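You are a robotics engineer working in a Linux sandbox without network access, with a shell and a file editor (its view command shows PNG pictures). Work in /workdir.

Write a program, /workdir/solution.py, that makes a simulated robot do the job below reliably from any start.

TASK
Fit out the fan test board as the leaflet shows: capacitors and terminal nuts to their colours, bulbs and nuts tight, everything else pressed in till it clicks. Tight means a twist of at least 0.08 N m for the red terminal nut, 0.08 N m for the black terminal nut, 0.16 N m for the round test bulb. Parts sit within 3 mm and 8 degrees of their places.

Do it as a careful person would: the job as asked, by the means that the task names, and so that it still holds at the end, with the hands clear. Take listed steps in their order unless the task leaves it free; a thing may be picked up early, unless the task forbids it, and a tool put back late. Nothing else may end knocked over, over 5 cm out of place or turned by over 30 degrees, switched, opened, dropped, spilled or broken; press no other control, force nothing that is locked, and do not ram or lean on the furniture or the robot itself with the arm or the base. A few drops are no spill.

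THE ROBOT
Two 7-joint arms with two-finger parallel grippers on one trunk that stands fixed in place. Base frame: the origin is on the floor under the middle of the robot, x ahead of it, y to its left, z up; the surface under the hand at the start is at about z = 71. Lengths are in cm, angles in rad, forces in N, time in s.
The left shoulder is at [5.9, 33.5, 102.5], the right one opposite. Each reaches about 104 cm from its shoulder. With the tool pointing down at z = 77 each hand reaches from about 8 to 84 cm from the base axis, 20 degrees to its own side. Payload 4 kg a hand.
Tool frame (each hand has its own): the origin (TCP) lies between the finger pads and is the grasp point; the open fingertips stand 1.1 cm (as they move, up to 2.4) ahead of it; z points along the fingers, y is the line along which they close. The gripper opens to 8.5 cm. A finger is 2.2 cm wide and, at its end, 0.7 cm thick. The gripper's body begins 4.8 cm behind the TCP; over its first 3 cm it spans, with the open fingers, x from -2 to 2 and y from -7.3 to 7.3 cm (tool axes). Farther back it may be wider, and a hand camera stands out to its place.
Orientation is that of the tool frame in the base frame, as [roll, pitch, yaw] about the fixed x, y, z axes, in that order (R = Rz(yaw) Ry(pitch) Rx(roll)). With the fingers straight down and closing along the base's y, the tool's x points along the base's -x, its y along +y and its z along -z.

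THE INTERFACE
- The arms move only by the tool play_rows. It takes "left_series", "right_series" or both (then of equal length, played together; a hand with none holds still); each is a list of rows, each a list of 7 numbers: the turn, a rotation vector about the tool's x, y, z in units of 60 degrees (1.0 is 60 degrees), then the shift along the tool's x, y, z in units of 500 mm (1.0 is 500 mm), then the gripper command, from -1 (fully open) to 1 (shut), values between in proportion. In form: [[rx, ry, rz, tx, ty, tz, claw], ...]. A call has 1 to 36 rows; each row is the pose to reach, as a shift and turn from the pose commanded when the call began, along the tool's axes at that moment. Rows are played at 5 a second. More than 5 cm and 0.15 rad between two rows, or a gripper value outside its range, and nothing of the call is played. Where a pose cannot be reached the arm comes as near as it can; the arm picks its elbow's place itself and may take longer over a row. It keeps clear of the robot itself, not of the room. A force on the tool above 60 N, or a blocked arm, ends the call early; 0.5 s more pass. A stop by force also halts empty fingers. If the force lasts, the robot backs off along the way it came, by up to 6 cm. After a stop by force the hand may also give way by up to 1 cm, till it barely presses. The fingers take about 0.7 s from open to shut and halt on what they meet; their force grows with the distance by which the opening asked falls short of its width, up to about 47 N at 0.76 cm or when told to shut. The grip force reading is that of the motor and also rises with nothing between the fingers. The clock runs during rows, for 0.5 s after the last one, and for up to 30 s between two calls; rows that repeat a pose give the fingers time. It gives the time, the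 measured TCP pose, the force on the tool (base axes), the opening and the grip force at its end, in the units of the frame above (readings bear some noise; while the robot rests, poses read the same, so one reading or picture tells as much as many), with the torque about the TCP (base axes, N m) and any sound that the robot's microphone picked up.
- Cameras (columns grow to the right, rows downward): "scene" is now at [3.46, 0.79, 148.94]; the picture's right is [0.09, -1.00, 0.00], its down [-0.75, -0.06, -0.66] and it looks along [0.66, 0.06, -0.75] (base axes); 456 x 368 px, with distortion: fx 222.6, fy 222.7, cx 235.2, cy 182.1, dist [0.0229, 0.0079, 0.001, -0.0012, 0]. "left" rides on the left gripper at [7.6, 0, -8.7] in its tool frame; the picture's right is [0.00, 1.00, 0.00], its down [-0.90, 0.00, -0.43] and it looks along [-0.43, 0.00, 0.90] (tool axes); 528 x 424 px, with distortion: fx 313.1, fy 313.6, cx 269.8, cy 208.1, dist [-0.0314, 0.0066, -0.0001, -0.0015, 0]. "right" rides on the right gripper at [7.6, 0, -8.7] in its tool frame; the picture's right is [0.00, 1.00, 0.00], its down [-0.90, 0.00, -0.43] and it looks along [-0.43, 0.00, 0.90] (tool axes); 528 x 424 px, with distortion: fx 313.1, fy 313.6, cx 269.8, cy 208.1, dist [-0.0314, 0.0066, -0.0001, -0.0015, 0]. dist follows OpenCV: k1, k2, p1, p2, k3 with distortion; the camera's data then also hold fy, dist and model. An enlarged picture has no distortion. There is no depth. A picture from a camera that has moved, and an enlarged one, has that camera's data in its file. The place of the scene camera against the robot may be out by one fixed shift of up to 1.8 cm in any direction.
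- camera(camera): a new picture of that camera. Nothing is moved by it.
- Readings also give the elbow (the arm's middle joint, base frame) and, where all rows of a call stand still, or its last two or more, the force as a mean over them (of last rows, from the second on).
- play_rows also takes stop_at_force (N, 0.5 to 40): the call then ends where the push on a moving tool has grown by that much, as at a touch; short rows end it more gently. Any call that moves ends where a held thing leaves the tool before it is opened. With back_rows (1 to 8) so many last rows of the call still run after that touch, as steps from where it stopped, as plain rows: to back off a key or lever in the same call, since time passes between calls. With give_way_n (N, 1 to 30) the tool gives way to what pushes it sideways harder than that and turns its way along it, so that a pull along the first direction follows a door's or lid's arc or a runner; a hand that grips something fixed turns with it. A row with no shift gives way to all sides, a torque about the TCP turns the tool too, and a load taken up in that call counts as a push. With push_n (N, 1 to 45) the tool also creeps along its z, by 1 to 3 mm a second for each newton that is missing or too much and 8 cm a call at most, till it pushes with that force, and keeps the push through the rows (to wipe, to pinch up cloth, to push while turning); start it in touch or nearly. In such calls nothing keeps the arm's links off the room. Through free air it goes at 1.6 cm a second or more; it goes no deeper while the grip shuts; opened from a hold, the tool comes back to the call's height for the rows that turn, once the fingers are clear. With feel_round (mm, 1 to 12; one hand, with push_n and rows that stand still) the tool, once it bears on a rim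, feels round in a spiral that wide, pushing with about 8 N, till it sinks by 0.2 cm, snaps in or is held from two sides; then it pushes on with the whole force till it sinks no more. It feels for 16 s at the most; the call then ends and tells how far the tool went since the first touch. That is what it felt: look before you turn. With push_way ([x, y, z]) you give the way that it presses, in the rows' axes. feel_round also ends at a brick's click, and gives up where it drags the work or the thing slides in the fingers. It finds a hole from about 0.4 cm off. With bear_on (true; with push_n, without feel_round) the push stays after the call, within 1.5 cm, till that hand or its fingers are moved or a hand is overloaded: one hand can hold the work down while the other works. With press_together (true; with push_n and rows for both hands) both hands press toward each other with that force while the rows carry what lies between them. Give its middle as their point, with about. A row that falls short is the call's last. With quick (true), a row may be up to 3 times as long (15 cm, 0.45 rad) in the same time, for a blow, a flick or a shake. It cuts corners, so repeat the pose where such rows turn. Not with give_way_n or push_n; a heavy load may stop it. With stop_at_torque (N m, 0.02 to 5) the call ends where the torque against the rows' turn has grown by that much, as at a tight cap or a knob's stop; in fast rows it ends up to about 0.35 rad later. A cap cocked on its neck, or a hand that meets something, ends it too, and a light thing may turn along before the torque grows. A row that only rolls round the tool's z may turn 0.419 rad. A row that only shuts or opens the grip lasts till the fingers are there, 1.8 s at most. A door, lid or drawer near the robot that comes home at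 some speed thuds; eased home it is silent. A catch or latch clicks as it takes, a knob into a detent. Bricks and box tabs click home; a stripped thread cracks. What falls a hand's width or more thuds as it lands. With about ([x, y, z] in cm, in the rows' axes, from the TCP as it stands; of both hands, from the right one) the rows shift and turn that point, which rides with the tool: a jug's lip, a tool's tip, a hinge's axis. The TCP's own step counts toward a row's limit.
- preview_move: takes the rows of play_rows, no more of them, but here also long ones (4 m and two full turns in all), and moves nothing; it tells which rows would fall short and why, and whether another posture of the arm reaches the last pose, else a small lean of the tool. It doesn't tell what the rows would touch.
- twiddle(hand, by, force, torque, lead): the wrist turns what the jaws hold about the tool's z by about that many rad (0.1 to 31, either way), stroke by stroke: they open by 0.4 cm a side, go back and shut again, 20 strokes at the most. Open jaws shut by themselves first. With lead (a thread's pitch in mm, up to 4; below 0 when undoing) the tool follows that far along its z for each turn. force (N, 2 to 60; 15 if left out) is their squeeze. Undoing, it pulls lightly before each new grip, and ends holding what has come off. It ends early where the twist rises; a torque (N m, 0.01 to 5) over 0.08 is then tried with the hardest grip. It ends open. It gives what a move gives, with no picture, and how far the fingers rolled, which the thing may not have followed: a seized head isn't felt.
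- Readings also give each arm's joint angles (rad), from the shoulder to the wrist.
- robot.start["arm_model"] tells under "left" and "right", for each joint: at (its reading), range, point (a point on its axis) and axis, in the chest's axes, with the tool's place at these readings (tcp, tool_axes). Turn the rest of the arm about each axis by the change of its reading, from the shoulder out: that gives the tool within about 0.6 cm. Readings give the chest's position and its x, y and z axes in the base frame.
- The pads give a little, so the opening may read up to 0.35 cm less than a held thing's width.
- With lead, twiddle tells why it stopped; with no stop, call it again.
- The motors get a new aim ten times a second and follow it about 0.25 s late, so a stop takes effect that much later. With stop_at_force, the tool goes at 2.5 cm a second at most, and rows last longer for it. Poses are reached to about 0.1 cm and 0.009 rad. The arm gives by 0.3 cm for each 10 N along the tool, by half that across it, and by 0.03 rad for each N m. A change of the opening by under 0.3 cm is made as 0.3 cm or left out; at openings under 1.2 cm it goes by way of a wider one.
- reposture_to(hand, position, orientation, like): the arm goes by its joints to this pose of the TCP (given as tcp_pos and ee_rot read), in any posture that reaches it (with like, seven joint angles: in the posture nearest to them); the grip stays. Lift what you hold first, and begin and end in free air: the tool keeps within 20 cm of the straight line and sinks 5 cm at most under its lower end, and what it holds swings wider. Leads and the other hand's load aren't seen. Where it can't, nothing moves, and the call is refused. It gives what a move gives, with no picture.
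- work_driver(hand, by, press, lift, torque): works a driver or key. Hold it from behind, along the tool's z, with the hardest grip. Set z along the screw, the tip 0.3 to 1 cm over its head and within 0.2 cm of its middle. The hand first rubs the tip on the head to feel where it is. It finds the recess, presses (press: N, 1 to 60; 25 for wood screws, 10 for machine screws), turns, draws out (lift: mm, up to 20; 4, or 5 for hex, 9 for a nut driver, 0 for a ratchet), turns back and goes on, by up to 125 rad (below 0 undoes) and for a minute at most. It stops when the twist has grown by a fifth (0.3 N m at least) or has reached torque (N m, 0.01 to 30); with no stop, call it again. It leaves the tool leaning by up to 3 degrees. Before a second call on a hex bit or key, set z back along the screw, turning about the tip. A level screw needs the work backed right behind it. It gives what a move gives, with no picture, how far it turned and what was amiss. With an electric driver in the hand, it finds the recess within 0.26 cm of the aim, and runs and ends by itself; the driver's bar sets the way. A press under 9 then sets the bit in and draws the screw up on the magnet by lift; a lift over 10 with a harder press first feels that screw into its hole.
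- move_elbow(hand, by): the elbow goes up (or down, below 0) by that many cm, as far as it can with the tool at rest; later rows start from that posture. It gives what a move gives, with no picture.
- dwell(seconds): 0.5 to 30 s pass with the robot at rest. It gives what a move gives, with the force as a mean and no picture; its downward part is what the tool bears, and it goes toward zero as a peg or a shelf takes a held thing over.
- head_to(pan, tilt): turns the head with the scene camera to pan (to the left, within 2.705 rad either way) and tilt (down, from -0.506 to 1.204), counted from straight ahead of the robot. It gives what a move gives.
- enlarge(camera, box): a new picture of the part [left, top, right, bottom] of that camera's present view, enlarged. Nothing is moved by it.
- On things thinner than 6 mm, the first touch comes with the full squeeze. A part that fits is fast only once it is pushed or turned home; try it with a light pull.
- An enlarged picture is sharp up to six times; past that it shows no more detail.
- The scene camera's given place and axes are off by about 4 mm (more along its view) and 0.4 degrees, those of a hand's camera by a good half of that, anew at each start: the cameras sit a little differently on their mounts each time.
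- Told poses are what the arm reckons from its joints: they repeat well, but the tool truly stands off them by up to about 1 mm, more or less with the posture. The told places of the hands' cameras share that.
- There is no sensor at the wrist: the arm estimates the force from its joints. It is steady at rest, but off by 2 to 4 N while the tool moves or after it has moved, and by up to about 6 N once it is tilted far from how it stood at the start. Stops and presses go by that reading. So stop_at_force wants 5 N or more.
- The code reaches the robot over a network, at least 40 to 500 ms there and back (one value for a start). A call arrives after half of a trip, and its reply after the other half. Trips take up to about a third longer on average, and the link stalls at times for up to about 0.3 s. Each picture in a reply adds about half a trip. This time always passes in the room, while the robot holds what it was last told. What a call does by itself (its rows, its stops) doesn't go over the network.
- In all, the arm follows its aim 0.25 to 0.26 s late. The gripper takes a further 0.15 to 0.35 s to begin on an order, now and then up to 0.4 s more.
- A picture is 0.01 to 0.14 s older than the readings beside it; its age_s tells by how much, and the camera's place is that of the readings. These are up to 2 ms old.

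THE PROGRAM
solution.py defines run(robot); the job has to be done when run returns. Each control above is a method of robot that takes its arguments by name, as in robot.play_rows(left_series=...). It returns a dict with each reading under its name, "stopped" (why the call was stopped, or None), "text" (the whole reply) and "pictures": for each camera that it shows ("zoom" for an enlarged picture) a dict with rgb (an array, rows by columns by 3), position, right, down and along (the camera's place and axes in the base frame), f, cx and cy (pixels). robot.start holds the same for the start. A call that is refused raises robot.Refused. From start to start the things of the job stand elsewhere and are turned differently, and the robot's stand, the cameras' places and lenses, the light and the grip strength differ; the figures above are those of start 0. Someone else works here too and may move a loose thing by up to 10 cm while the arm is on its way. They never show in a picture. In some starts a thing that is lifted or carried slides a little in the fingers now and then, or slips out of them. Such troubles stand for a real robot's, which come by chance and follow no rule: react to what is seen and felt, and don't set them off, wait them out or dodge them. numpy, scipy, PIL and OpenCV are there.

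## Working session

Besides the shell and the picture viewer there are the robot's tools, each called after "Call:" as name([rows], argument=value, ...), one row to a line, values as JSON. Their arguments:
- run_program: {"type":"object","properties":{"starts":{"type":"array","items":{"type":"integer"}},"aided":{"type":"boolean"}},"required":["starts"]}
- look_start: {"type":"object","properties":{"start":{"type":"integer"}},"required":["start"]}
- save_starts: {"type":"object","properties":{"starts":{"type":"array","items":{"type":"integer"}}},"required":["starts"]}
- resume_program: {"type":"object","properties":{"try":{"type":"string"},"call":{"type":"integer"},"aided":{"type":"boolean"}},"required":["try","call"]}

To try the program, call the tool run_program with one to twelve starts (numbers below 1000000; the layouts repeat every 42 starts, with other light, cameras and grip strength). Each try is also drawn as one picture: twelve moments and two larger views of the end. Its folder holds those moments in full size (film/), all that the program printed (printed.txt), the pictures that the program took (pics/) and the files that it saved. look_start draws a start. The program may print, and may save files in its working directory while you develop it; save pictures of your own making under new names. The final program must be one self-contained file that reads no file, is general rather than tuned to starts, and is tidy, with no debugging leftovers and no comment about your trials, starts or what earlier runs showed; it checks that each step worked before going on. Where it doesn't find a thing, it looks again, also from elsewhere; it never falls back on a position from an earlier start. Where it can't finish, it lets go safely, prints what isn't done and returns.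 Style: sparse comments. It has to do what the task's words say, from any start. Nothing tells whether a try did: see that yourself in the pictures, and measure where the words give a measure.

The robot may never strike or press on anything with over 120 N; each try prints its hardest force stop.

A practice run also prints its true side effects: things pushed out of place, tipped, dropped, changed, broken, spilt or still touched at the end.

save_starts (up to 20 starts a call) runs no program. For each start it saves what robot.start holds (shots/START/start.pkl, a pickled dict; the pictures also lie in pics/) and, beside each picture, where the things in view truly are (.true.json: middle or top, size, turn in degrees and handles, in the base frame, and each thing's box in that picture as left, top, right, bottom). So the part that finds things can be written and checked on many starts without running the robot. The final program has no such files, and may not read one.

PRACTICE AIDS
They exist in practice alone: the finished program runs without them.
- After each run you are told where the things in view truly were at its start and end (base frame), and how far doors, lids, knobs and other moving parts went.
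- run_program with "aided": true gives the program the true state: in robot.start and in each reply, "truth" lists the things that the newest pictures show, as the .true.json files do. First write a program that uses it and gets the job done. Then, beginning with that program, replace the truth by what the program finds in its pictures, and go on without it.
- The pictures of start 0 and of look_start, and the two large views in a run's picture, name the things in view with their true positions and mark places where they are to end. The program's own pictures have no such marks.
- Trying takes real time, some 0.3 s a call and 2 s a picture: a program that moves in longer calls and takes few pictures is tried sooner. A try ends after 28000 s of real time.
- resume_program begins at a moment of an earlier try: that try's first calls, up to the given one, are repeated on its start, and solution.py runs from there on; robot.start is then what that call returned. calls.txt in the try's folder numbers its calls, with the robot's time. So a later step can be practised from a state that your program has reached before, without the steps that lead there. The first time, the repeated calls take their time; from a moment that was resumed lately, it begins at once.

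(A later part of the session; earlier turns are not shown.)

Call:
run_program(starts=[0,1,3,5,7,16,17,15,9,14], aided=true)

```text
start 0: the program ran to its end; ended at 674 s after 373 calls; force stops 0; side effects: none; picture: runs/018_start0/film.png
truly, at the start (base frame, cm): fan test board middle [60.5, -1.0, 74.7], turned -90.0 degrees; white rocker module middle [56.9, -20.5, 72.9], turned 101.0 degrees; white rocker module middle [56.2, -28.4, 73.3], turned -90.0 degrees; white rocker module middle [54.4, -33.0, 72.9], turned 37.0 degrees; white rocker module middle [69.1, -45.0, 72.6], turned -49.0 degrees; cream regulator module middle [50.0, -25.8, 73.7], turned -30.0 degrees; black regulator knob middle [43.7, -17.8, 72.3], turned -19.0 degrees; red neon lens middle [41.9, -38.0, 72.6], turned -53.0 degrees; white test capacitor middle [76.2, -34.0, 72.2], turned -2.0 degrees; yellow test capacitor middle [69.1, -23.0, 72.6], turned -26.0 degrees; blue test capacitor middle [74.8, -25.1, 72.2], turned -158.0 degrees; green test capacitor middle [78.7, -32.9, 72.2], turned 176.0 degrees; porcelain fuse carrier middle [44.9, 14.5, 72.0], turned -101.0 degrees; porcelain fuse carrier middle [54.7, 29.5, 73.7], turned -90.0 degrees; porcelain fuse carrier middle [54.7, 21.5, 73.7], turned -90.0 degrees; black shorting link middle [49.9, 38.7, 72.5], turned 153.0 degrees
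truly, at the end (base frame, cm): fan test board middle [60.4, -1.0, 74.7], turned -90.0 degrees; white rocker module middle [60.4, -5.7, 76.0], turned -90.0 degrees; white rocker module middle [60.4, -14.3, 75.9], turned 90.0 degrees; white rocker module middle [60.4, -1.4, 76.0], turned -90.0 degrees; white rocker module middle [60.4, -10.0, 76.0], turned -91.0 degrees; cream regulator module middle [60.5, 10.2, 76.3], turned -90.0 degrees; black regulator knob middle [60.5, 10.2, 78.0], turned 165.0 degrees; red neon lens middle [41.9, -38.0, 72.7], turned -53.0 degrees; white test capacitor middle [76.2, -34.0, 72.2], turned -2.0 degrees; yellow test capacitor middle [69.1, -23.0, 72.6], turned -26.0 degrees; blue test capacitor middle [74.8, -25.1, 72.2], turned -158.0 degrees; green test capacitor middle [78.7, -32.9, 72.2], turned 176.0 degrees; porcelain fuse carrier middle [44.9, 14.5, 72.0], turned -101.0 degrees; porcelain fuse carrier middle [54.7, 29.5, 73.7], turned -90.0 degrees; porcelain fuse carrier middle [54.7, 21.5, 73.7], turned -90.0 degrees; black shorting link middle [49.9, 38.7, 72.5], turned 153.0 degrees

start 1: the program ran to its end; ended at 324 s after 153 calls; force stops 0; side effects: none; picture: runs/018_start1/film.png
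truly, at the start (base frame, cm): fan test board middle [70.5, 4.0, 74.7], turned -90.0 degrees; white rocker module middle [52.6, -6.2, 72.1], turned -64.0 degrees; white rocker module middle [65.0, -24.3, 72.9], turned -68.0 degrees; white rocker module middle [52.2, -30.7, 72.9], turned 135.0 degrees; white rocker module middle [59.2, -36.6, 72.9], turned -20.0 degrees; cream regulator module middle [53.7, -12.9, 73.5], turned 25.0 degrees; black regulator knob middle [72.1, -23.1, 72.7], turned 79.0 degrees; red neon lens middle [52.6, -24.6, 72.6], turned 81.0 degrees; white test capacitor middle [79.5, -19.9, 72.6], turned -51.0 degrees; yellow test capacitor middle [74.4, -35.5, 73.0], turned 178.0 degrees; blue test capacitor middle [86.7, -28.6, 72.2], turned 101.0 degrees; green test capacitor middle [86.4, -20.4, 72.2], turned -13.0 degrees; porcelain fuse carrier middle [63.3, 38.4, 72.9], turned 107.0 degrees; porcelain fuse carrier middle [61.5, 28.2, 72.8], turned -164.0 degrees; porcelain fuse carrier middle [52.6, 34.2, 72.8], turned 151.0 degrees; black shorting link middle [52.2, 27.2, 72.5], turned 161.0 degrees
truly, at the end (base frame, cm): fan test board middle [70.5, 4.0, 74.7], turned -90.0 degrees; white rocker module middle [52.6, -6.2, 72.1], turned -64.0 degrees; white rocker module middle [65.0, -24.3, 72.9], turned -68.0 degrees; white rocker module middle [52.2, -30.7, 72.9], turned 135.0 degrees; white rocker module middle [59.2, -36.6, 72.9], turned -20.0 degrees; cream regulator module middle [53.7, -12.9, 73.5], turned 25.0 degrees; black regulator knob middle [72.1, -23.1, 72.7], turned 79.0 degrees; white test capacitor middle [79.5, -19.9, 72.6], turned -51.0 degrees; yellow test capacitor middle [74.4, -35.5, 73.0], turned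 178.0 degrees; blue test capacitor middle [86.7, -28.6, 72.2], turned 101.0 degrees; green test capacitor middle [86.4, -20.4, 72.2], turned -13.0 degrees; porcelain fuse carrier middle [63.3, 38.4, 72.9], turned 107.0 degrees; porcelain fuse carrier middle [61.5, 28.2, 72.8], turned -164.0 degrees; porcelain fuse carrier middle [52.6, 34.2, 72.8], turned 150.0 degrees; black shorting link middle [63.3, 3.6, 76.3], turned -90.0 degrees; black shorting link middle [63.3, -0.7, 76.3], turned 90.0 degrees

start 3: the program ran to its end; ended at 627 s after 279 calls; force stops 0; side effects: none; picture: runs/018_start3/film.png
truly, at the start (base frame, cm): fan test board middle [70.5, -1.0, 74.7], turned -90.0 degrees; white rocker module middle [63.6, -26.3, 72.9], turned -79.0 degrees; white rocker module middle [56.9, -26.2, 72.9], turned -6.0 degrees; white rocker module middle [67.1, -34.2, 72.9], turned -95.0 degrees; white rocker module middle [70.1, -41.1, 72.9], turned 11.0 degrees; cream regulator module middle [52.3, -16.6, 73.4], turned 37.0 degrees; black regulator knob middle [61.6, -34.1, 72.7], turned -127.0 degrees; red neon lens middle [51.7, -29.7, 72.6], turned 70.0 degrees; white test capacitor middle [88.2, -29.3, 72.2], turned 0.0 degrees; yellow test capacitor middle [73.3, -31.4, 73.0], turned 120.0 degrees; blue test capacitor middle [79.4, -33.4, 72.6], turned 54.0 degrees; green test capacitor middle [81.6, -19.5, 72.2], turned 2.0 degrees; porcelain fuse carrier middle [64.7, 37.5, 73.7], turned -90.0 degrees; porcelain fuse carrier middle [52.1, 20.6, 72.8], turned -176.0 degrees; porcelain fuse carrier middle [61.6, 22.3, 72.8], turned 142.0 degrees; black shorting link middle [53.4, 36.9, 72.5], turned 130.0 degrees
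truly, at the end (base frame, cm): fan test board middle [70.5, -1.0, 74.7], turned -90.0 degrees; white rocker module middle [63.6, -26.3, 72.9], turned -83.0 degrees; white rocker module middle [56.9, -26.2, 72.9], turned -7.0 degrees; white rocker module middle [67.1, -34.2, 72.9], turned -99.0 degrees; white rocker module middle [70.1, -41.1, 72.9], turned 12.0 degrees; cream regulator module middle [52.3, -16.6, 73.4], turned 37.0 degrees; black regulator knob middle [61.6, -34.1, 72.7], turned -127.0 degrees; white test capacitor middle [77.9, -1.5, 78.3], turned 18.0 degrees; yellow test capacitor middle [77.7, -5.7, 77.9], turned -158.0 degrees; blue test capacitor middle [77.7, -10.0, 77.9], turned 19.0 degrees; green test capacitor middle [77.7, -14.3, 77.9], turned -10.0 degrees; porcelain fuse carrier middle [64.7, 37.5, 73.7], turned -90.0 degrees; porcelain fuse carrier middle [52.1, 20.6, 72.8], turned -176.0 degrees; porcelain fuse carrier middle [61.6, 22.3, 72.8], turned 142.0 degrees; black shorting link middle [53.4, 36.9, 72.5], turned 130.0 degrees; black shorting link middle [54.2, 25.7, 72.5], turned -57.0 degrees

start 5: the program ran to its end; ended at 308 s after 127 calls; force stops 0; side effects: none; picture: runs/018_start5/film.png
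truly, at the start (base frame, cm): fan test board middle [65.5, 9.0, 74.7], turned -90.0 degrees; white rocker module middle [53.6, -11.1, 72.9], turned -133.0 degrees; white rocker module middle [50.9, -18.3, 72.9], turned 144.0 degrees; white rocker module middle [60.4, -10.0, 72.9], turned 81.0 degrees; white rocker module middle [47.0, -34.0, 72.9], turned -127.0 degrees; cream regulator module middle [46.7, -8.1, 73.6], turned -145.0 degrees; black regulator knob middle [48.9, -1.4, 71.9], turned -17.0 degrees; red neon lens middle [58.7, -27.2, 72.6], turned 71.0 degrees; white test capacitor middle [81.7, -12.5, 72.2], turned -37.0 degrees; yellow test capacitor middle [78.2, -12.9, 72.2], turned 160.0 degrees; blue test capacitor middle [69.1, -24.5, 73.0], turned 56.0 degrees; green test capacitor middle [75.7, -25.1, 72.2], turned -159.0 degrees; porcelain fuse carrier middle [56.3, 49.2, 73.0], turned 87.0 degrees; porcelain fuse carrier middle [56.1, 40.1, 72.9], turned 147.0 degrees; porcelain fuse carrier middle [48.0, 21.4, 72.0], turned 106.0 degrees; black shorting link middle [51.2, 49.0, 73.6], turned -90.0 degrees
truly, at the end (base frame, cm): fan test board middle [65.5, 9.0, 74.7], turned -90.0 degrees; white rocker module middle [53.6, -11.1, 72.9], turned -133.0 degrees; white rocker module middle [50.9, -18.3, 72.9], turned 143.0 degrees; white rocker module middle [60.4, -10.0, 72.9], turned 81.0 degrees; white rocker module middle [47.0, -34.0, 72.9], turned -127.0 degrees; cream regulator module middle [46.7, -8.1, 73.6], turned -145.0 degrees; black regulator knob middle [48.9, -1.4, 71.9], turned -17.0 degrees; white test capacitor middle [72.7, 8.6, 77.9], turned 143.0 degrees; yellow test capacitor middle [61.2, -19.0, 73.0], turned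 0.0 degrees; blue test capacitor middle [69.3, -24.4, 73.0], turned 41.0 degrees; green test capacitor middle [75.7, -25.1, 72.2], turned -159.0 degrees; porcelain fuse carrier middle [56.3, 49.2, 73.0], turned 87.0 degrees; porcelain fuse carrier middle [56.1, 40.1, 72.9], turned 147.0 degrees; porcelain fuse carrier middle [48.0, 21.4, 72.0], turned 106.0 degrees; black shorting link middle [51.2, 49.0, 73.6], turned -90.0 degrees; black shorting link middle [51.2, 43.0, 73.6], turned -90.0 degrees

start 7: the program ran to its end; ended at 330 s after 158 calls; force stops 0; side effects: none; picture: runs/018_start7/film.png
truly, at the start (base frame, cm): fan test board middle [55.5, -11.0, 74.7], turned -90.0 degrees; white rocker module middle [47.7, -30.6, 72.9], turned 174.0 degrees; white rocker module middle [55.2, -30.8, 72.9], turned 44.0 degrees; white rocker module middle [47.6, -49.0, 72.9], turned -74.0 degrees; white rocker module middle [40.4, -53.8, 72.9], turned -87.0 degrees; cream regulator module middle [43.6, -43.1, 73.7], turned -76.0 degrees; black regulator knob middle [37.1, -20.3, 71.9], turned -172.0 degrees; red neon lens middle [54.3, -36.5, 72.6], turned 110.0 degrees; white test capacitor middle [61.6, -40.4, 73.0], turned -154.0 degrees; yellow test capacitor middle [70.3, -35.4, 72.2], turned -1.0 degrees; blue test capacitor middle [71.1, -46.8, 72.2], turned -105.0 degrees; green test capacitor middle [58.2, -51.1, 73.0], turned -36.0 degrees; porcelain fuse carrier middle [44.1, 28.6, 72.9], turned -60.0 degrees; porcelain fuse carrier middle [43.3, 10.8, 72.8], turned -105.0 degrees; porcelain fuse carrier middle [50.4, 12.4, 73.7], turned -86.0 degrees; black shorting link middle [37.1, 17.7, 72.5], turned -154.0 degrees
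truly, at the end (base frame, cm): fan test board middle [55.5, -11.0, 74.7], turned -90.0 degrees; white rocker module middle [47.7, -30.6, 72.9], turned 174.0 degrees; white rocker module middle [55.2, -30.8, 72.9], turned 44.0 degrees; white rocker module middle [47.6, -49.0, 72.9], turned -74.0 degrees; white rocker module middle [40.4, -53.8, 72.9], turned -87.0 degrees; cream regulator module middle [43.6, -43.1, 73.7], turned -76.0 degrees; black regulator knob middle [37.1, -20.3, 71.9], turned -172.0 degrees; red neon lens middle [54.3, -36.5, 72.6], turned 110.0 degrees; white test capacitor middle [61.6, -40.4, 73.0], turned -154.0 degrees; yellow test capacitor middle [70.3, -35.4, 72.2], turned -1.0 degrees; blue test capacitor middle [71.1, -46.8, 72.2], turned -105.0 degrees; green test capacitor middle [58.2, -51.1, 73.0], turned -36.0 degrees; porcelain fuse carrier middle [48.3, 2.0, 77.7], turned -90.0 degrees; porcelain fuse carrier middle [48.3, -2.2, 77.7], turned -90.0 degrees; porcelain fuse carrier middle [48.3, -6.4, 77.7], turned -90.0 degrees; black shorting link middle [37.1, 17.7, 72.5], turned -156.0 degrees

start 16: the program ran to its end; ended at 622 s after 263 calls; force stops 0; side effects: none; picture: runs/018_start16/film.png
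truly, at the start (base frame, cm): fan test board middle [65.5, -1.0, 74.7], turned -90.0 degrees; white rocker module middle [46.4, -28.7, 72.9], turned 164.0 degrees; white rocker module middle [66.5, -20.4, 72.9], turned 74.0 degrees; white rocker module middle [49.4, -10.5, 72.1], turned 86.0 degrees; white rocker module middle [46.3, -40.3, 72.9], turned 136.0 degrees; cream regulator module middle [48.0, -16.6, 73.3], turned -108.0 degrees; black regulator knob middle [50.7, -34.3, 72.7], turned -116.0 degrees; red neon lens middle [56.9, -22.1, 72.6], turned 9.0 degrees; white test capacitor middle [67.4, -38.3, 73.0], turned 108.0 degrees; yellow test capacitor middle [82.9, -32.4, 72.2], turned -55.0 degrees; blue test capacitor middle [74.8, -34.4, 72.6], turned -46.0 degrees; green test capacitor middle [80.5, -21.5, 72.2], turned -26.0 degrees; porcelain fuse carrier middle [54.8, 37.3, 72.8], turned -14.0 degrees; porcelain fuse carrier middle [48.8, 32.1, 72.8], turned -97.0 degrees; porcelain fuse carrier middle [57.1, 27.9, 73.0], turned 76.0 degrees; black shorting link middle [55.3, 32.5, 72.5], turned 41.0 degrees
truly, at the end (base frame, cm): fan test board middle [65.5, -1.0, 74.7], turned -90.0 degrees; white rocker module middle [46.4, -28.7, 72.9], turned 164.0 degrees; white rocker module middle [66.5, -20.4, 72.9], turned 74.0 degrees; white rocker module middle [49.4, -10.5, 72.1], turned 86.0 degrees; white rocker module middle [46.3, -40.3, 72.9], turned 136.0 degrees; cream regulator module middle [48.0, -16.6, 73.3], turned -108.0 degrees; black regulator knob middle [50.7, -34.3, 72.7], turned -116.0 degrees; red neon lens middle [56.9, -22.1, 72.6], turned 9.0 degrees; white test capacitor middle [67.4, -38.3, 73.0], turned 108.0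 degrees; yellow test capacitor middle [82.9, -32.4, 72.2], turned -55.0 degrees; blue test capacitor middle [74.8, -34.4, 72.6], turned -46.0 degrees; green test capacitor middle [80.5, -21.5, 72.2], turned -26.0 degrees; porcelain fuse carrier middle [58.3, 12.0, 77.7], turned 90.0 degrees; porcelain fuse carrier middle [58.3, 3.6, 77.6], turned 90.0 degrees; porcelain fuse carrier middle [58.3, 7.8, 77.7], turned 90.0 degrees; black shorting link middle [58.3, -1.4, 76.3], turned 91.0 degrees

start 17: the program ran to its end; ended at 661 s after 267 calls; force stops 20, the hardest at 91 N; side effects: panel regulator on the floor; test panel is still touched; panel nut red is still touched; picture: runs/018_start17/film.png
truly, at the start (base frame, cm): fan test board middle [70.5, -6.0, 74.7], turned -90.0 degrees; white rocker module middle [51.6, -42.3, 72.9], turned -175.0 degrees; white rocker module middle [51.5, -36.4, 72.9], turned 152.0 degrees; white rocker module middle [61.6, -30.5, 72.9], turned -6.0 degrees; white rocker module middle [65.2, -46.6, 72.9], turned -173.0 degrees; cream regulator module middle [55.1, -22.3, 73.4], turned -171.0 degrees; black regulator knob middle [60.5, -35.7, 72.7], turned -74.0 degrees; red neon lens middle [59.7, -43.9, 72.6], turned 39.0 degrees; white test capacitor middle [73.7, -34.2, 73.0], turned 89.0 degrees; yellow test capacitor middle [80.2, -41.4, 72.2], turned -73.0 degrees; blue test capacitor middle [85.5, -25.1, 72.2], turned -105.0 degrees; green test capacitor middle [80.3, -32.0, 72.2], turned 64.0 degrees; porcelain fuse carrier middle [65.1, 32.7, 73.7], turned -91.0 degrees; porcelain fuse carrier middle [61.4, 21.9, 72.8], turned -48.0 degrees; porcelain fuse carrier middle [54.8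, 23.0, 72.8], turned 104.0 degrees; black shorting link middle [55.7, 33.3, 73.6], turned 178.0 degrees
truly, at the end (base frame, cm): fan test board middle [38.9, -45.0, 87.9], turned -103.0 degrees; white rocker module middle [47.8, -57.5, 72.9], turned -146.0 degrees; white rocker module middle [47.1, -51.6, 72.9], turned 164.0 degrees; white rocker module middle [56.4, -46.2, 72.9], turned -80.0 degrees; white rocker module middle [61.7, -60.8, 72.9], turned -138.0 degrees; cream regulator module middle [21.6, -40.5, 3.2], turned 142.0 degrees; black regulator knob middle [56.0, -50.3, 72.7], turned -69.0 degrees; red neon lens middle [40.9, -40.9, 85.6], turned 102.0 degrees; white test capacitor middle [68.6, -42.9, 73.0], turned -85.0 degrees; yellow test capacitor middle [80.2, -41.4, 72.2], turned -73.0 degrees; blue test capacitor middle [85.5, -25.1, 72.2], turned -105.0 degrees; green test capacitor middle [80.3, -32.0, 72.2], turned 64.0 degrees; porcelain fuse carrier middle [65.3, 33.6, 73.7], turned -90.0 degrees; porcelain fuse carrier middle [61.7, 22.7, 72.8], turned -54.0 degrees; porcelain fuse carrier middle [55.1, 23.7, 72.8], turned 111.0 degrees; black shorting link middle [55.8, 34.0, 73.6], turned 179.0 degrees

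start 15: the program ran to its end; ended at 886 s after 367 calls; force stops 0; side effects: none; picture: runs/018_start15/film.png
truly, at the start (base frame, cm): fan test board middle [70.5, -6.0, 74.7], turned -90.0 degrees; white rocker module middle [69.1, -26.4, 72.9], turned 103.0 degrees; white rocker module middle [68.0, -37.8, 72.9], turned -32.0 degrees; white rocker module middle [60.6, -44.2, 72.9], turned 79.0 degrees; white rocker module middle [61.8, -49.3, 72.9], turned -86.0 degrees; cream regulator module middle [52.8, -19.9, 72.9], turned -76.0 degrees; black regulator knob middle [55.7, -30.8, 72.7], turned 48.0 degrees; red neon lens middle [70.5, -31.5, 72.6], turned -132.0 degrees; white test capacitor middle [84.3, -39.9, 72.2], turned 20.0 degrees; yellow test capacitor middle [75.5, -37.7, 73.0], turned 102.0 degrees; blue test capacitor middle [74.2, -45.8, 74.1], turned -90.0 degrees; green test capacitor middle [80.5, -32.1, 72.2], turned -24.0 degrees; porcelain fuse carrier middle [60.8, 13.5, 72.8], turned -107.0 degrees; porcelain fuse carrier middle [64.5, 22.1, 72.8], turned -81.0 degrees; porcelain fuse carrier middle [54.8, 10.1, 72.5], turned -86.0 degrees; black shorting link middle [57.9, 34.2, 73.6], turned -86.0 degrees
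truly, at the end (base frame, cm): fan test board middle [70.4, -6.0, 74.7], turned -90.0 degrees; white rocker module middle [69.1, -26.4, 72.9], turned 103.0 degrees; white rocker module middle [68.0, -37.8, 72.9], turned -32.0 degrees; white rocker module middle [60.6, -44.2, 72.9], turned 79.0 degrees; white rocker module middle [61.8, -49.3, 72.9], turned -86.0 degrees; cream regulator module middle [52.8, -19.9, 72.9], turned -76.0 degrees; black regulator knob middle [55.7, -30.8, 72.7], turned 48.0 degrees; red neon lens middle [70.5, -31.5, 72.6], turned -132.0 degrees; white test capacitor middle [84.3, -39.9, 72.2], turned 20.0 degrees; yellow test capacitor middle [75.5, -37.7, 73.0], turned 102.0 degrees; blue test capacitor middle [74.2, -45.8, 74.1], turned -90.0 degrees; green test capacitor middle [80.5, -32.1, 72.2], turned -24.0 degrees; porcelain fuse carrier middle [60.8, 13.5, 72.8], turned -107.0 degrees; porcelain fuse carrier middle [64.5, 22.1, 72.8], turned -81.0 degrees; porcelain fuse carrier middle [54.9, 10.1, 72.5], turned -62.0 degrees; black shorting link middle [57.9, 34.2, 73.6], turned -86.0 degrees

start 9: the program ran to its end; ended at 1250 s after 534 calls; force stops 0; side effects: none; picture: runs/018_start9/film.png
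truly, at the start (base frame, cm): fan test board middle [65.5, -1.0, 74.7], turned -90.0 degrees; white rocker module middle [47.9, -10.5, 72.1], turned -115.0 degrees; white rocker module middle [61.3, -32.7, 72.9], turned -72.0 degrees; white rocker module middle [46.5, -17.2, 72.6], turned 90.0 degrees; white rocker module middle [51.2, -44.9, 72.7], turned -90.0 degrees; cream regulator module middle [49.8, -24.8, 73.7], turned -57.0 degrees; black regulator knob middle [57.7, -27.8, 72.7], turned -133.0 degrees; red neon lens middle [60.3, -39.5, 72.6], turned -77.0 degrees; white test capacitor middle [75.7, -32.3, 72.2], turned -179.0 degrees; yellow test capacitor middle [69.4, -29.7, 73.0], turned 101.0 degrees; blue test capacitor middle [68.6, -25.2, 73.0], turned -160.0 degrees; green test capacitor middle [76.9, -26.8, 72.2], turned -44.0 degrees; porcelain fuse carrier middle [59.7, 37.5, 73.7], turned -90.0 degrees; porcelain fuse carrier middle [59.7, 29.5, 73.7], turned -90.0 degrees; porcelain fuse carrier middle [51.7, 21.6, 72.8], turned 133.0 degrees; black shorting link middle [46.3, 32.7, 72.5], turned 170.0 degrees
truly, at the end (base frame, cm): fan test board middle [61.1, 0.8, 75.2], turned -125.0 degrees; white rocker module middle [47.2, -11.0, 72.1], turned -139.0 degrees; white rocker module middle [61.3, -32.7, 72.9], turned -72.0 degrees; white rocker module middle [46.5, -17.2, 72.6], turned 90.0 degrees; white rocker module middle [51.2, -44.9, 72.7], turned -90.0 degrees; cream regulator module middle [49.8, -24.8, 73.7], turned -57.0 degrees; black regulator knob middle [57.7, -27.8, 72.7], turned -133.0 degrees; red neon lens middle [60.3, -39.5, 72.6], turned -77.0 degrees; white test capacitor middle [75.7, -32.3, 72.2], turned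 -179.0 degrees; yellow test capacitor middle [69.4, -29.7, 73.0], turned 101.0 degrees; blue test capacitor middle [68.6, -25.2, 73.0], turned -160.0 degrees; green test capacitor middle [76.9, -26.8, 72.2], turned -44.0 degrees; porcelain fuse carrier middle [59.6, 37.6, 73.7], turned -90.0 degrees; porcelain fuse carrier middle [59.5, 29.5, 73.7], turned -90.0 degrees; porcelain fuse carrier middle [51.5, 21.7, 72.8], turned 146.0 degrees; black shorting link middle [46.1, 32.9, 72.5], turned -139.0 degrees

start 14: the program ran to its end; ended at 711 s after 353 calls; force stops 0; side effects: none; picture: runs/018_start14/film.png
truly, at the start (base frame, cm): fan test board middle [60.5, -1.0, 74.7], turned -90.0 degrees; white rocker module middle [57.4, -34.5, 72.9], turned 92.0 degrees; white rocker module middle [43.8, -31.4, 72.9], turned 163.0 degrees; white rocker module middle [61.0, -28.1, 72.9], turned 82.0 degrees; white rocker module middle [45.6, -42.8, 72.9], turned -120.0 degrees; cream regulator module middle [47.7, -25.4, 73.7], turned -2.0 degrees; black regulator knob middle [50.1, -33.0, 72.7], turned 161.0 degrees; red neon lens middle [55.3, -21.6, 72.6], turned 177.0 degrees; white test capacitor middle [67.3, -29.5, 73.0], turned -36.0 degrees; yellow test capacitor middle [70.5, -34.9, 72.2], turned -47.0 degrees; blue test capacitor middle [63.3, -23.5, 73.0], turned 163.0 degrees; green test capacitor middle [70.5, -21.6, 72.2], turned -38.0 degrees; porcelain fuse carrier middle [54.7, 37.5, 73.7], turned -90.0 degrees; porcelain fuse carrier middle [52.3, 32.1, 73.0], turned 45.0 degrees; porcelain fuse carrier middle [43.6, 16.1, 72.6], turned -90.0 degrees; black shorting link middle [46.2, 39.0, 73.6], turned -90.0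 degrees
truly, at the end (base frame, cm): fan test board middle [60.5, -1.0, 74.7], turned -90.0 degrees; white rocker module middle [57.4, -34.5, 72.9], turned 100.0 degrees; white rocker module middle [43.8, -31.4, 72.9], turned 169.0 degrees; white rocker module middle [61.0, -28.1, 72.9], turned 90.0 degrees; white rocker module middle [45.6, -42.8, 72.9], turned -122.0 degrees; cream regulator module middle [47.7, -25.4, 73.7], turned -2.0 degrees; black regulator knob middle [50.1, -33.0, 72.7], turned 161.0 degrees; white test capacitor middle [67.7, -1.4, 77.9], turned -74.0 degrees; yellow test capacitor middle [67.7, -5.7, 78.3], turned -11.0 degrees; blue test capacitor middle [67.7, -10.0, 77.9], turned -41.0 degrees; green test capacitor middle [67.8, -14.4, 78.0], turned 11.0 degrees; porcelain fuse carrier middle [54.7, 37.5, 73.7], turned -90.0 degrees; porcelain fuse carrier middle [52.3, 32.0, 73.0], turned 46.0 degrees; porcelain fuse carrier middle [43.7, 15.9, 72.6], turned -90.0 degrees; black shorting link middle [53.3, -1.4, 76.3], turned 90.0 degrees; black shorting link middle [53.3, -5.7, 76.3], turned -90.0 degrees
```

```bash
cd /workdir; for k in 17 9; do echo "=== $k"; cut -c1-230 runs/018_start$k/log.txt | grep -v "^ *[0-9.]* =====.*rocker\|found" | head -120; done
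```

```text
=== 17
    0.0 board 0.3 [72.82 -6.41 75.52]
   41.2 calib right [-0.15 -0.08  0.04] [-0.12  0.17 -0.08] [70.5  -6.   75.51] [0.  0.  0.1] 0.46
   95.2 calib left [ 0.07  0.12 -0.28] [-0.07 -0.11  0.26] [70.45 -5.99 75.51] [ 0.   0.  -0.1] 0.58
   95.2 ===== 6 lens at (0.0, 5.0) on the board cpu 34 real 150
   95.2   ways [(inf, 'lens'), (10.4, 'lens'), (inf, 'rocker')]
   95.2  > shift right 5.9 w 2.6 (array([ 60.2, -43.7,  74.4]), 'tilt', 3) 0.5
  123.1   sees 0.48 [0.04 0.07]
  131.1   in hand 0.45 1.07 [-0.01  0.06 -0.01] [0.1 0.  0.1]
  131.1  > set down right 3.3 w 2.6 (array([ 52.8, -13.9,  73.6]), 'tilt', 0) 0.5
  135.0   in hand 0.6 1.01 [-0.    0.01  0.01] [0. 0. 0.]
  142.8  > pick right 6.4 w 1.2 (array([ 52.4, -12.8,  73.9]), 'tilt', 15) 0.5
  147.0   sees 0.53 [0.44 0.02]
  147.0  > pick left 6.4 w 1.2 (array([ 52.9, -12.2,  73.6]), 'tilt', 0) 0.5
  157.3   sees 0.64 [0.05 0.  ]
  165.0   in hand 0.58 1.07 [0.01 0.02 0.04] [-0.   0.1 -0. ]
  165.0  > hand over right 5.4 w 1.7  0.5
  168.4   in hand 0.44 1.11 [-0.    0.    0.01] [-0.   0.1 -0. ]
  177.8   taker sees 0.47 [0.11 0.02 0.05]
  192.9   in hand 0.32 1.14 [0.   0.01 0.01] [-0.  -0.1 -0. ]
  192.9  > insert right 2.6 w 1.7 (array([70.3, -1.1, 78.3]), 'tilt', 15) 0.5
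  198.8   in hand 0.32 1.17 [-0.01 -0.    0.01] [ 0.  -0.1  0. ]
  198.8   board 0.49 [ 0.05 -0.03 -0.01] 0.1
  202.1   in hand 0.39 1.37 [-0.37  0.03  0.63] [-0.1 16.  -0. ]
  203.7  > insert right 3.4 w 1.7 (array([69.6, -1.1, 78.9]), 'tilt', 1) 0.5
  209.3   in hand 0.28 1.1 [-0.    0.    0.01] [ 0. -0. -0.]
  209.3   board 0.51 [-0.05  0.06  0.  ] 0.2
  211.9   in hand 0.28 1.04 [-0.01 -0.01 -0.01] [-0. -0.  0.]
  211.9   board 0.37 [ 0.03 -0.01  0.  ] 0.0
  215.0   aim [-0.01 -0.06  0.05] 0.04
  218.3   TOUCH lens -0.94 of 1.0 [ 0.07 -0.03]
  220.7   PUSHED lens [ 0.09 -0.02  0.05] False
  222.8   in hand 0.35 1.07 [0.   0.01 0.02] [ 0.  -0.1 -0. ]
  228.2   board 0.5 [ 0.05 -0.05  0.  ] 0.1
  228.2   STANDS lens 0.47 [-0.01  0.01  0.16] [-0.1  0.1  0.1]
  236.1   THUMB lens right 15 35 [0.02 0.09 0.08] True [-15.6  -8.3  34.7]
  239.8 ===== 16 red nut at (-7.2, -9.0) on the board cpu 44 real 296
  239.8  > pick left 5.4 w 2.44 (array([52. , 27.4, 74.7]), 'tilt', 14) 0.5
  252.9   sees 0.56 [0.08 0.05]
  261.0   in hand 0.54 1.1 [ 0.01  0.02 -0.01] [ 0. -0.  0.]
  261.0  > set down left 4.7 w 2.44 (array([63.8, -8.5, 78.4]), 'tilt', 15) 0.5
  265.9   in hand 0.41 1.37 [-0.31  0.01  0.15] [ -0. -17.  -0.]
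  273.3  > pick right 1.4 w 2.44 (array([63.8, -8.5, 78.4]), 'tilt', 0) 0.5
  282.9   sees 0.27 [0.34 0.02]
  291.7   in hand 0.42 1.11 [ 0.03  0.01 -0.02] [ 0.   0.1 -0. ]
  291.7  > insert right 0.9 w 2.44 (array([ 63.4, -15. ,  79.1]), 'tilt', 0) 0.5
  294.7   in hand 0.36 1.1 [ 0.02  0.01 -0.03] [ 0.  0. -0.]
  294.7   board 0.38 [-0.05  0.07  0.01] 0.1
  297.3   in hand 0.38 1.07 [ 0.02  0.01 -0.03] [ 0. -0. -0.]
  297.3   board 0.4 [-0.02 -0.22 -0.  ] 0.1
  300.2   aim [-0.05  0.04 -0.02] 0.35
  304.0   TOUCH red nut -0.82 of 1.4 [-0.02 -0.03]
  311.8   THREAD 2.04 sank 0.04 rose 0.0 [-1.7  2.4 -6.2]
  328.0   board 0.53 [-0.01  0.17  0.  ] 0.1
  328.0   STANDS red nut 0.2 [ 0.   -0.    0.43] [0.  0.  0.1]
  328.0   turn right -3.14 -8.38 0.67 0
  399.2     ! right twiddle  {'fingers rolled': 17.977, 'strokes': 6}
  399.2   TWIDDLE time: 399.2 left_tcp_pos: [35.9, 47.94, 102.08] left_ee_rot: [-3.138, 0.004, -0.002] left_contact_force: [-1.5, -0.8, -0.5] left_mean force: [-1.57, -0.84, -0.53] left_moment: [0.25, -0.11, -0.1] left_gripper_wid
  458.9     ! right twiddle  {'fingers rolled': 13.265, 'strokes': 5}
  458.9   TWIDDLE time: 458.9 left_tcp_pos: [35.9, 47.94, 102.08] left_ee_rot: [-3.138, 0.004, -0.002] left_contact_force: [-1.2, -0.7, -0.6] left_mean force: [-1.18, -0.77, -0.51] left_moment: [0.26, 0.0, -0.02] left_gripper_widt
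  497.8     ! right twiddle the twist at the wrist rose to the torque asked for {'fingers rolled': 4.259, 'strokes': 4}
  497.8   TWIDDLE time: 497.8 left_tcp_pos: [35.89, 47.94, 102.08] left_ee_rot: [-3.138, 0.004, -0.002] left_contact_force: [0.3, -1.5, -0.5] left_mean force: [0.25, -1.43, -0.51] left_moment: [0.3, 0.18, 0.01] left_gripper_width:
  499.7   board 0.45 [-0.   -0.    0.01] 0.1
  499.7   STANDS red nut 0.09 [ 0.   -0.   -0.16] [0.  0.  0.1]
  499.7 SETBACK the red nut is not in its place
  511.4 inspect [ 63.29 -15.03  71.01] missing []
  511.4  > pick right 1.1 w 2.44 (array([ 63.4, -15.2,  78.8]), 'tilt', 1) 0.5
  517.4   sees 0.34 [0.08 0.02]
  526.0   in hand 0.32 0.99 [0.01 0.01 0.04] [-0.1  0.2  0. ]
  526.0  > insert right 0.9 w 2.44 (array([ 63.3, -15. ,  78.8]), 'tilt', 0) 0.5
  529.0   in hand 0.26 1.77 [-0.15 -0.02  0.29] [ -0.1 -11.5  -0. ]
  529.0  > set down right 4.3 w 2.44 (array([63.5, -8.7, 78.4]), 'tilt', 11) 0.5
  534.0   in hand 0.51 1.18 [0.02 0.01 0.08] [ 0.1 -0.2  0. ]
  538.8  > pick right 1.4 w 2.44 (array([63.8, -8.4, 78.4]), 'tilt', 0) 0.5
  542.4   sees 0.06 [0.01 0.  ]
  542.4 SETBACK the red nut is not where it was
  554.8 inspect [63.82 -8.36 71.01] missing ['black nut']
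  554.8  > pick right 1.1 w 2.44 (array([63.2, -8.6, 79.3]), 'tilt', 4) 0.5
  562.5   sees 0.53 [0.02 0.  ]
  570.3   in hand 0.41 1.09 [0.04 0.02 0.11] [ 0.1 -0.1  0. ]
  570.3  > insert right 0.5 w 2.44 (array([ 63.3, -15.1,  79. ]), 'tilt', 0) 0.5
  573.5   in hand 0.4 1.25 [ 0.04 -0.01  0.11] [0. 0. 0.]
  573.5   board 0.03 [-0.15  0.08 -0.02] 0.2
  578.3     ! right play_rows stopped in row 15 (right hand): the held thing left the tool; the commanded pose is now the measured one {'heard': 'thud'}
  578.3 SETBACK the red nut slipped
  590.0 inspect [59.8  -9.92 71.01] missing []
  590.0   ways [(8.6, 'red nut'), (4.9, 'red nut')]
  590.0  > shift right 0.4 w 2.44 (array([ 58.3, -12.5,  78.7]), 'tilt', 4) 0.5
  598.9   sees 0.26 [0.13 0.07]
  606.8   in hand 0.54 2.37 [0.2  0.02 0.07] [ -0.  -89.5   0. ]
  611.3     ! right play_rows stopped in row 3 (right hand): the force on the tool passed its limit at 78 N (the readings are from after the {'stops so far': '1, the hardest at 78 N'}
  611.3 SETBACK the right arm was stopped on its way: stopped in row 3 (right hand): the force on the tool passed its limit at 78 N (the readings are from after the stop); the commanded pose is now the measured one
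  612.3     ! right play_rows  {'stops so far': '1, the hardest at 78 N'}
  613.7     ! right play_rows  {'stops so far': '1, the hardest at 78 N'}
  615.0     ! right play_rows stopped in row 3 (right hand): the force on the tool passed its limit at 91 N (the readings are from after the {'stops so far': '2, the hardest at 91 N'}
  616.5     ! right play_rows  {'stops so far': '2, the hardest at 91 N'}
  617.8     ! right play_rows stopped in row 3 (right hand): the force on the tool passed its limit at 72 N (the readings are from after the {'stops so far': '3, the hardest at 91 N'}
  617.8 SETBACK the right arm was stopped on its way: stopped in row 3 (right hand): the force on the tool passed its limit at 72 N (the readings are from after the stop); the commanded pose is now the measured one
  618.7     ! right play_rows  {'stops so far': '3, the hardest at 91 N'}
  620.2     ! right play_rows stopped in row 3 (right hand): the force on the tool passed its limit at 60 N (the readings are from after the {'stops so far': '4, the hardest at 91 N'}
  620.2 SETBACK the right arm was stopped on its way: stopped in row 3 (right hand): the force on the tool passed its limit at 60 N (the readings are from after the stop); the commanded pose is now the measured one
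  621.1     ! right play_rows  {'stops so far': '4, the hardest at 91 N'}
  622.6     ! right play_rows stopped in row 3 (right hand): the force on the tool passed its limit at 60 N (the readings are from after the {'stops so far': '5, the hardest at 91 N'}
  624.1     ! right play_rows  {'stops so far': '5, the hardest at 91 N'}
  625.3     ! right play_rows stopped in row 3 (right hand): the force on the tool passed its limit at 73 N (the readings are from after the {'stops so far': '6, the hardest at 91 N'}
  625.3 SETBACK the right arm was stopped on its way: stopped in row 3 (right hand): the force on the tool passed its limit at 73 N (the readings are from after the stop); the commanded pose is now the measured one
  626.3     ! right play_rows  {'stops so far': '6, the hardest at 91 N'}
  627.9     ! right play_rows stopped in row 3 (right hand): the force on the tool passed its limit at 62 N (the readings are from after the {'stops so far': '7, the hardest at 91 N'}
  627.9 SETBACK the right arm was stopped on its way: stopped in row 3 (right hand): the force on the tool passed its limit at 62 N (the readings are from after the stop); the commanded pose is now the measured one
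  628.9     ! right play_rows  {'stops so far': '7, the hardest at 91 N'}
  630.3     ! right play_rows  {'stops so far': '7, the hardest at 91 N'}
  631.5     ! right play_rows stopped in row 3 (right hand): the force on the tool passed its limit at 83 N (the readings are from after the {'stops so far': '8, the hardest at 91 N'}
  631.5 ===== 17 black nut at (-7.2, -13.3) on the board cpu 62 real 795
  633.0     ! right play_rows stopped in row 3 (right hand): the force on the tool passed its limit at 60 N (the readings are from after the {'stops so far': '9, the hardest at 91 N'}
  633.0 SETBACK the right arm was stopped on its way: stopped in row 3 (right hand): the force on the tool passed its limit at 60 N (the readings are from after the stop); the commanded pose is now the measured one
  633.9     ! right play_rows  {'stops so far': '9, the hardest at 91 N'}
  635.5     ! right play_rows stopped in row 3 (right hand): the force on the tool passed its limit at 60 N (the readings are from after the {'stops so far': '10, the hardest at 91 N'}
  635.5 SETBACK the right arm was stopped on its way: stopped in row 3 (right hand): the force on the tool passed its limit at 60 N (the readings are from after the stop); the commanded pose is now the measured one
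  636.4     ! right play_rows  {'stops so far': '10, the hardest at 91 N'}
  638.0     ! right play_rows stopped in row 3 (right hand): the force on the tool passed its limit at 60 N (the readings are from after the {'stops so far': '11, the hardest at 91 N'}
  639.5     ! right play_rows stopped in row 3 (right hand): the force on the tool passed its limit at 60 N (the readings are from after the {'stops so far': '12, the hardest at 91 N'}
=== 9
    0.0 board 0.31 [65.83 -1.75 75.5 ]
   40.8 calib right [-0.22  0.13 -0.04] [-0.21  0.09  0.06] [65.51 -1.14 75.52] [-0.   0.  -0.1] 0.5
   92.4 calib left [ 0.12 -0.15  0.44] [-0.01  0.11  0.2 ] [65.5  -1.04 75.51] [ 0.   0.  -0.1] 0.6
   92.4 ===== 16 red nut at (-7.2, -9.0) on the board cpu 34 real 166
   92.4  > pick left 0.8 w 2.44 (array([54.6, 38.7, 74.4]), 'tilt', 2) 0.5
  112.7   sees 0.48 [0.07 0.04]
  119.8   in hand 0.63 0.97 [ 0.03  0.04 -0.01] [-0.  -0.1 -0. ]
  119.8  > insert left 0.5 w 2.44 (array([ 58.3, -10. ,  78.8]), 'tilt', 0) 0.5
  124.7   in hand 0.52 1.05 [ 0.02  0.02 -0.02] [ 0.  -0.2  0. ]
  124.7   board 0.41 [-0.05 -0.09  0.  ] -0.1
  126.8   in hand 0.5 1.05 [ 0.01  0.   -0.02] [ 0.  -0.2  0. ]
  126.8   board 0.42 [ 0.   -0.16 -0.01] 0.3
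  129.2   aim [ 0.01 -0.    0.1 ] 0.1
  132.9   TOUCH red nut -0.74 of 1.4 [0.01 0.05]
  140.8   THREAD 2.28 sank 0.04 rose 0.01 [-2.2 -1.1 -7.7]
  151.1   board 0.5 [0.13 0.18 0.03] 0.1
  151.1   STANDS red nut 0.59 [ 0.02 -0.    0.89] [0.  0.1 0.1]
  151.1   turn left -4.71 -9.69 0.71 0
  221.5     ! left twiddle  {'fingers rolled': 17.802, 'strokes': 6}
  221.5   TWIDDLE time: 221.5 left_tcp_pos: [58.36, -10.34, 79.86] left_ee_rot: [3.126, -0.009, 2.613] left_contact_force: [0.7, -1.0, -0.7] left_mean force: [0.68, -0.98, -0.62] left_moment: [0.17, 0.26, 0.01] left_gripper_width:
  281.1     ! left twiddle  {'fingers rolled': 12.566, 'strokes': 5}
  281.1   TWIDDLE time: 281.1 left_tcp_pos: [58.27, -10.25, 79.81] left_ee_rot: [3.134, -0.005, 2.616] left_contact_force: [1.2, -1.3, -0.1] left_mean force: [0.71, -1.16, -0.21] left_moment: [0.15, 0.41, -0.1] left_gripper_width:
  320.6     ! left twiddle the twist at the wrist rose to the torque asked for {'fingers rolled': 5.166, 'strokes': 4}
  320.6   TWIDDLE time: 320.6 left_tcp_pos: [58.28, -10.33, 79.76] left_ee_rot: [-3.133, 0.016, -1.633] left_contact_force: [0.6, -1.9, 0.0] left_mean force: [0.51, -1.86, 0.08] left_moment: [0.25, 0.18, -0.06] left_gripper_width:
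  322.4   board 0.49 [-0.05  0.02  0.01] 0.1
  322.4   STANDS red nut 0.42 [ 0.   -0.01 -0.33] [0.  0.  0.1]
  322.4 ===== 17 black nut at (-7.2, -13.3) on the board cpu 36 real 416
  322.4  > pick right 3.7 w 2.44 (array([50.9, 15. , 74.4]), 'tilt', 22) 0.5
  333.8   sees 0.38 [0.07 0.02]
  341.3   in hand 0.38 1.11 [-0.01  0.   -0.04] [-0.  -0.1 -0. ]
  341.3  > insert right 2.3 w 2.44 (array([ 58.7, -14.6,  79.3]), 'tilt', 0) 0.5
  347.8   in hand 0.52 1.12 [ 0.02  0.02 -0.04] [0. 0. 0.]
  347.8   board 0.39 [-0.03 -0.05 -0.  ] 0.0
  350.0   in hand 0.51 1.04 [ 0.03  0.01 -0.03] [ 0.  -0.1  0. ]
  350.0   board 0.53 [-0.08 -0.01 -0.02] 0.0
  352.4   aim [ 0.   -0.06  0.02] 0.29
  354.8   TOUCH black nut -0.16 of 1.4 [ 0.09 -0.11]
  359.3   FELT -0.76 [ 0.05 -0.19]
  366.5   THREAD 1.92 sank 0.0 rose 0.0 [ 3.4  1.9 -7.1]
  379.9   board 0.5 [ 0.09 -0.04  0.02] -0.0
  379.9   STANDS black nut 0.23 [-0.01 -0.02  0.66] [ 0.  -0.1 -0. ]
  379.9   turn right -3.67 -5.76 1.91 0
  451.4     ! right twiddle  {'fingers rolled': 17.977, 'strokes': 6}
  451.4   TWIDDLE time: 451.4 left_tcp_pos: [35.98, 47.98, 102.03] left_ee_rot: [3.14, 0.0, -0.004] left_contact_force: [0.8, -1.1, 0.1] left_mean force: [0.79, -1.2, 0.1] left_moment: [0.29, 0.2, -0.04] left_gripper_width: 3.64 l
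  511.1     ! right twiddle  {'fingers rolled': 12.741, 'strokes': 5}
  511.1   TWIDDLE time: 511.1 left_tcp_pos: [35.99, 47.97, 102.03] left_ee_rot: [3.14, 0.0, -0.004] left_contact_force: [0.5, -1.4, 0.1] left_mean force: [0.5, -1.36, 0.13] left_moment: [0.26, 0.22, -0.1] left_gripper_width: 3.64 
  539.4     ! right twiddle the grip shut on nothing {'fingers rolled': 0.716, 'strokes': 1}
  539.4   TWIDDLE time: 539.4 left_tcp_pos: [35.98, 47.98, 102.03] left_ee_rot: [3.14, 0.0, -0.004] left_contact_force: [0.2, -1.2, 0.4] left_mean force: [0.27, -1.16, 0.52] left_moment: [0.14, 0.23, -0.1] left_gripper_width: 3.64
  541.2   board 0.49 [-0.11  0.   -0.02] -0.1
  541.2   STANDS black nut 0.12 [-0.   -0.    0.06] [ 0.  -0.  -0.1]
  541.2 SETBACK the black nut is not tight
  547.2   board 0.53 [ 0.08 -0.01  0.01] -0.0
  547.2   STANDS black nut 0.21 [-0.   -0.01  0.09] [-0. -0. -0.]
  547.2   turn right -3.67 -5.76 1.91 0
  571.1     ! right twiddle the twist at the wrist rose to the torque asked for {'fingers rolled': 3.875, 'strokes': 3}
  571.1   TWIDDLE time: 571.1 left_tcp_pos: [35.98, 47.98, 102.03] left_ee_rot: [3.14, 0.0, -0.004] left_contact_force: [-0.1, -1.3, 0.5] left_mean force: [-0.04, -1.36, 0.57] left_moment: [0.14, 0.22, -0.1] left_gripper_width: 3.
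  572.9   board 0.5 [-0.06  0.07  0.01] -0.1
  572.9   STANDS black nut 0.09 [ 0.   -0.   -0.12] [-0.  -0.  -0.1]
  572.9 SETBACK the black nut is not in its place
  583.3 inspect [ 58.2  -14.41  71.02] missing []
  583.3  > pick right 1.1 w 2.44 (array([ 58.2, -14.7,  78.9]), 'tilt', 1) 0.5
  588.5   sees 0.53 [0.03 0.01]
  595.8   in hand 0.46 1.26 [0.02 0.02 0.02] [ 0.  -0.2  0. ]
  595.8  > insert right 0.6 w 2.44 (array([ 58.2, -14.5,  78.9]), 'tilt', 0) 0.5
  600.6   in hand 0.32 1.27 [0.07 0.01 0.08] [0.1 0.  0. ]
  600.6   board 0.09 [ 0.36 -0.42 -0.03] 0.9
  608.0   board again 0.07 [67.52  8.99 75.5 ] [  0.    0.  -29.9]
  608.0 SETBACK the board was not where it had been
  609.9  > insert right 0.6 w 2.44 (array([ 58.3, -14.5,  79. ]), 'tilt', 0) 0.5
  612.7     ! right play_rows stopped in row 11 (right hand): the held thing left the tool; the commanded pose is now the measured one {'heard': 'thud'}
  612.7 SETBACK the black nut slipped
  623.4 inspect [57.34 -5.18 71.02] missing []
  623.4  > pick right 2.3 w 2.44 (array([56.5, -8.8, 79.2]), 'tilt', 3) 0.5
  629.8   sees 0.36 [0.08 0.02]
  637.9   in hand 0.43 1.15 [0.06 0.01 0.1 ] [-0.1 -0.1 -0. ]
  637.9  > insert right 0.6 w 2.44 (array([ 58.3, -14.5,  78.9]), 'tilt', 0) 0.5
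  644.5   in hand 0.35 1.04 [ 0.09 -0.01  0.14] [ 0.  0. -0.]
  644.5   board 0.12 [ 0.76 -0.25 -0.03] -1.9
  651.9   board again 0.07 [65.82  4.02 75.5 ] [  0.    0.  -29.8]
  651.9 SETBACK the board was not where it had been
  653.9  > insert right 0.6 w 2.44 (array([ 58.3, -14.6,  79. ]), 'tilt', 0) 0.5
  656.9     ! right play_rows stopped in row 12 (right hand): the held thing left the tool; the commanded pose is now the measured one {'heard': 'thud'}
  656.9 SETBACK the black nut slipped
  667.9 inspect [57.5  -6.54 71.02] missing []
  667.9   ways [(inf, 'black nut'), (6.5, 'black nut')]
  667.9  > shift right 2.0 w 2.44 (array([56.2, -9.2, 79.1]), 'tilt', 6) 0.5
  678.5   sees 0.24 [0.08 0.06]
  684.6 SETBACK the fingers missed the black nut
  697.8 inspect [56.8  -9.54 71.02] missing ['black nut']
  707.6 inspect [54.5  -1.02 71.02] missing ['black nut']
  719.6 inspect [ 54.47 -20.02  71.02] missing []
  719.6   ways [(inf, 'black nut'), (6.4, 'black nut')]
  719.6  > shift left 1.9 w 2.44 (array([55.7, -9. , 78.3]), 'tilt', 11) 0.5
  731.1   sees 0.29 [0.06 0.05]
  739.3   in hand 0.38 1.38 [-0.17  0.04 -0.17] [ 0.  47.3  0.1]
  739.3  > set down left 3.6 w 2.44 (array([47.5, -1.5, 73.6]), 'tilt', 47) 0.5
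  742.7     ! left play_rows stopped in row 11 (left hand): the held thing left the tool; the commanded pose is now the measured one 
  742.7 SETBACK the black nut slipped
  743.5 ===== 18 bulb at (7.2, 5.5) on the board cpu 61 real 967
  758.5 inspect [44.9  -6.47 71.02] missing []
  758.5  > pick left 0.7 w 4.5 (array([68.8, 34.5, 77.7]), 'tilt', 9) 0.5
  770.5   sees 0.71 [0.13 0.01]
  778.9   in hand 0.52 1.39 [0.07 0.11 0.05] [-2.4  6.7 -0.7]
  778.9  > insert left 0.6 w 4.5 (array([72.6,  4.4, 82.5]), 'tilt', 9) 0.5
  784.7   in hand 0.43 1.01 [0.   0.01 0.  ] [ 0.1 -0.3  0. ]
  784.7   board 0.09 [-0.37 -0.12 -0.01] -0.9
  789.9   board again 0.34 [61.42  0.75 75.73] [  0.1   0.  -36.4]
  789.9 SETBACK the board was not where it had been
  791.7  > insert left 0.5 w 4.5 (array([70.4,  0.9, 82.4]), 'tilt', 9) 0.5
  794.8   in hand 0.44 1.0 [ 0.01  0.01 -0.01] [-0. -0. -0.]
  794.8   board 0.41 [-0.21 -0.12  0.01] -36.2
  797.8   in hand 0.47 1.03 [ 0.01  0.   -0.01] [ 0.2 -0.1  0. ]
  797.8   board 0.5 [-0.01  0.02 -0.01] -36.0
  800.4   aim [ 0.01 -0.01 -0.1 ] 0.16
  804.3   TOUCH bulb -0.92 of 2.15 [ 0.16 -0.08]
  811.3   THREAD 1.8 sank 0.18 rose 0.1 [-1.8  0.7 -5.5]
  821.5   board 0.35 [ 0.07 -0.01  0.  ] -36.2
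  821.5   STANDS bulb 0.38 [-0.01  0.    1.21] [  0.2   0.3 -36.3]
  821.5   turn left -5.24 -7.07 1.84 15
  832.8   STROKE 1.83 1.83 84.04 [ 0.19 -0.03 -0.01] [ 0.  -4.6  1.5] 18.0
```

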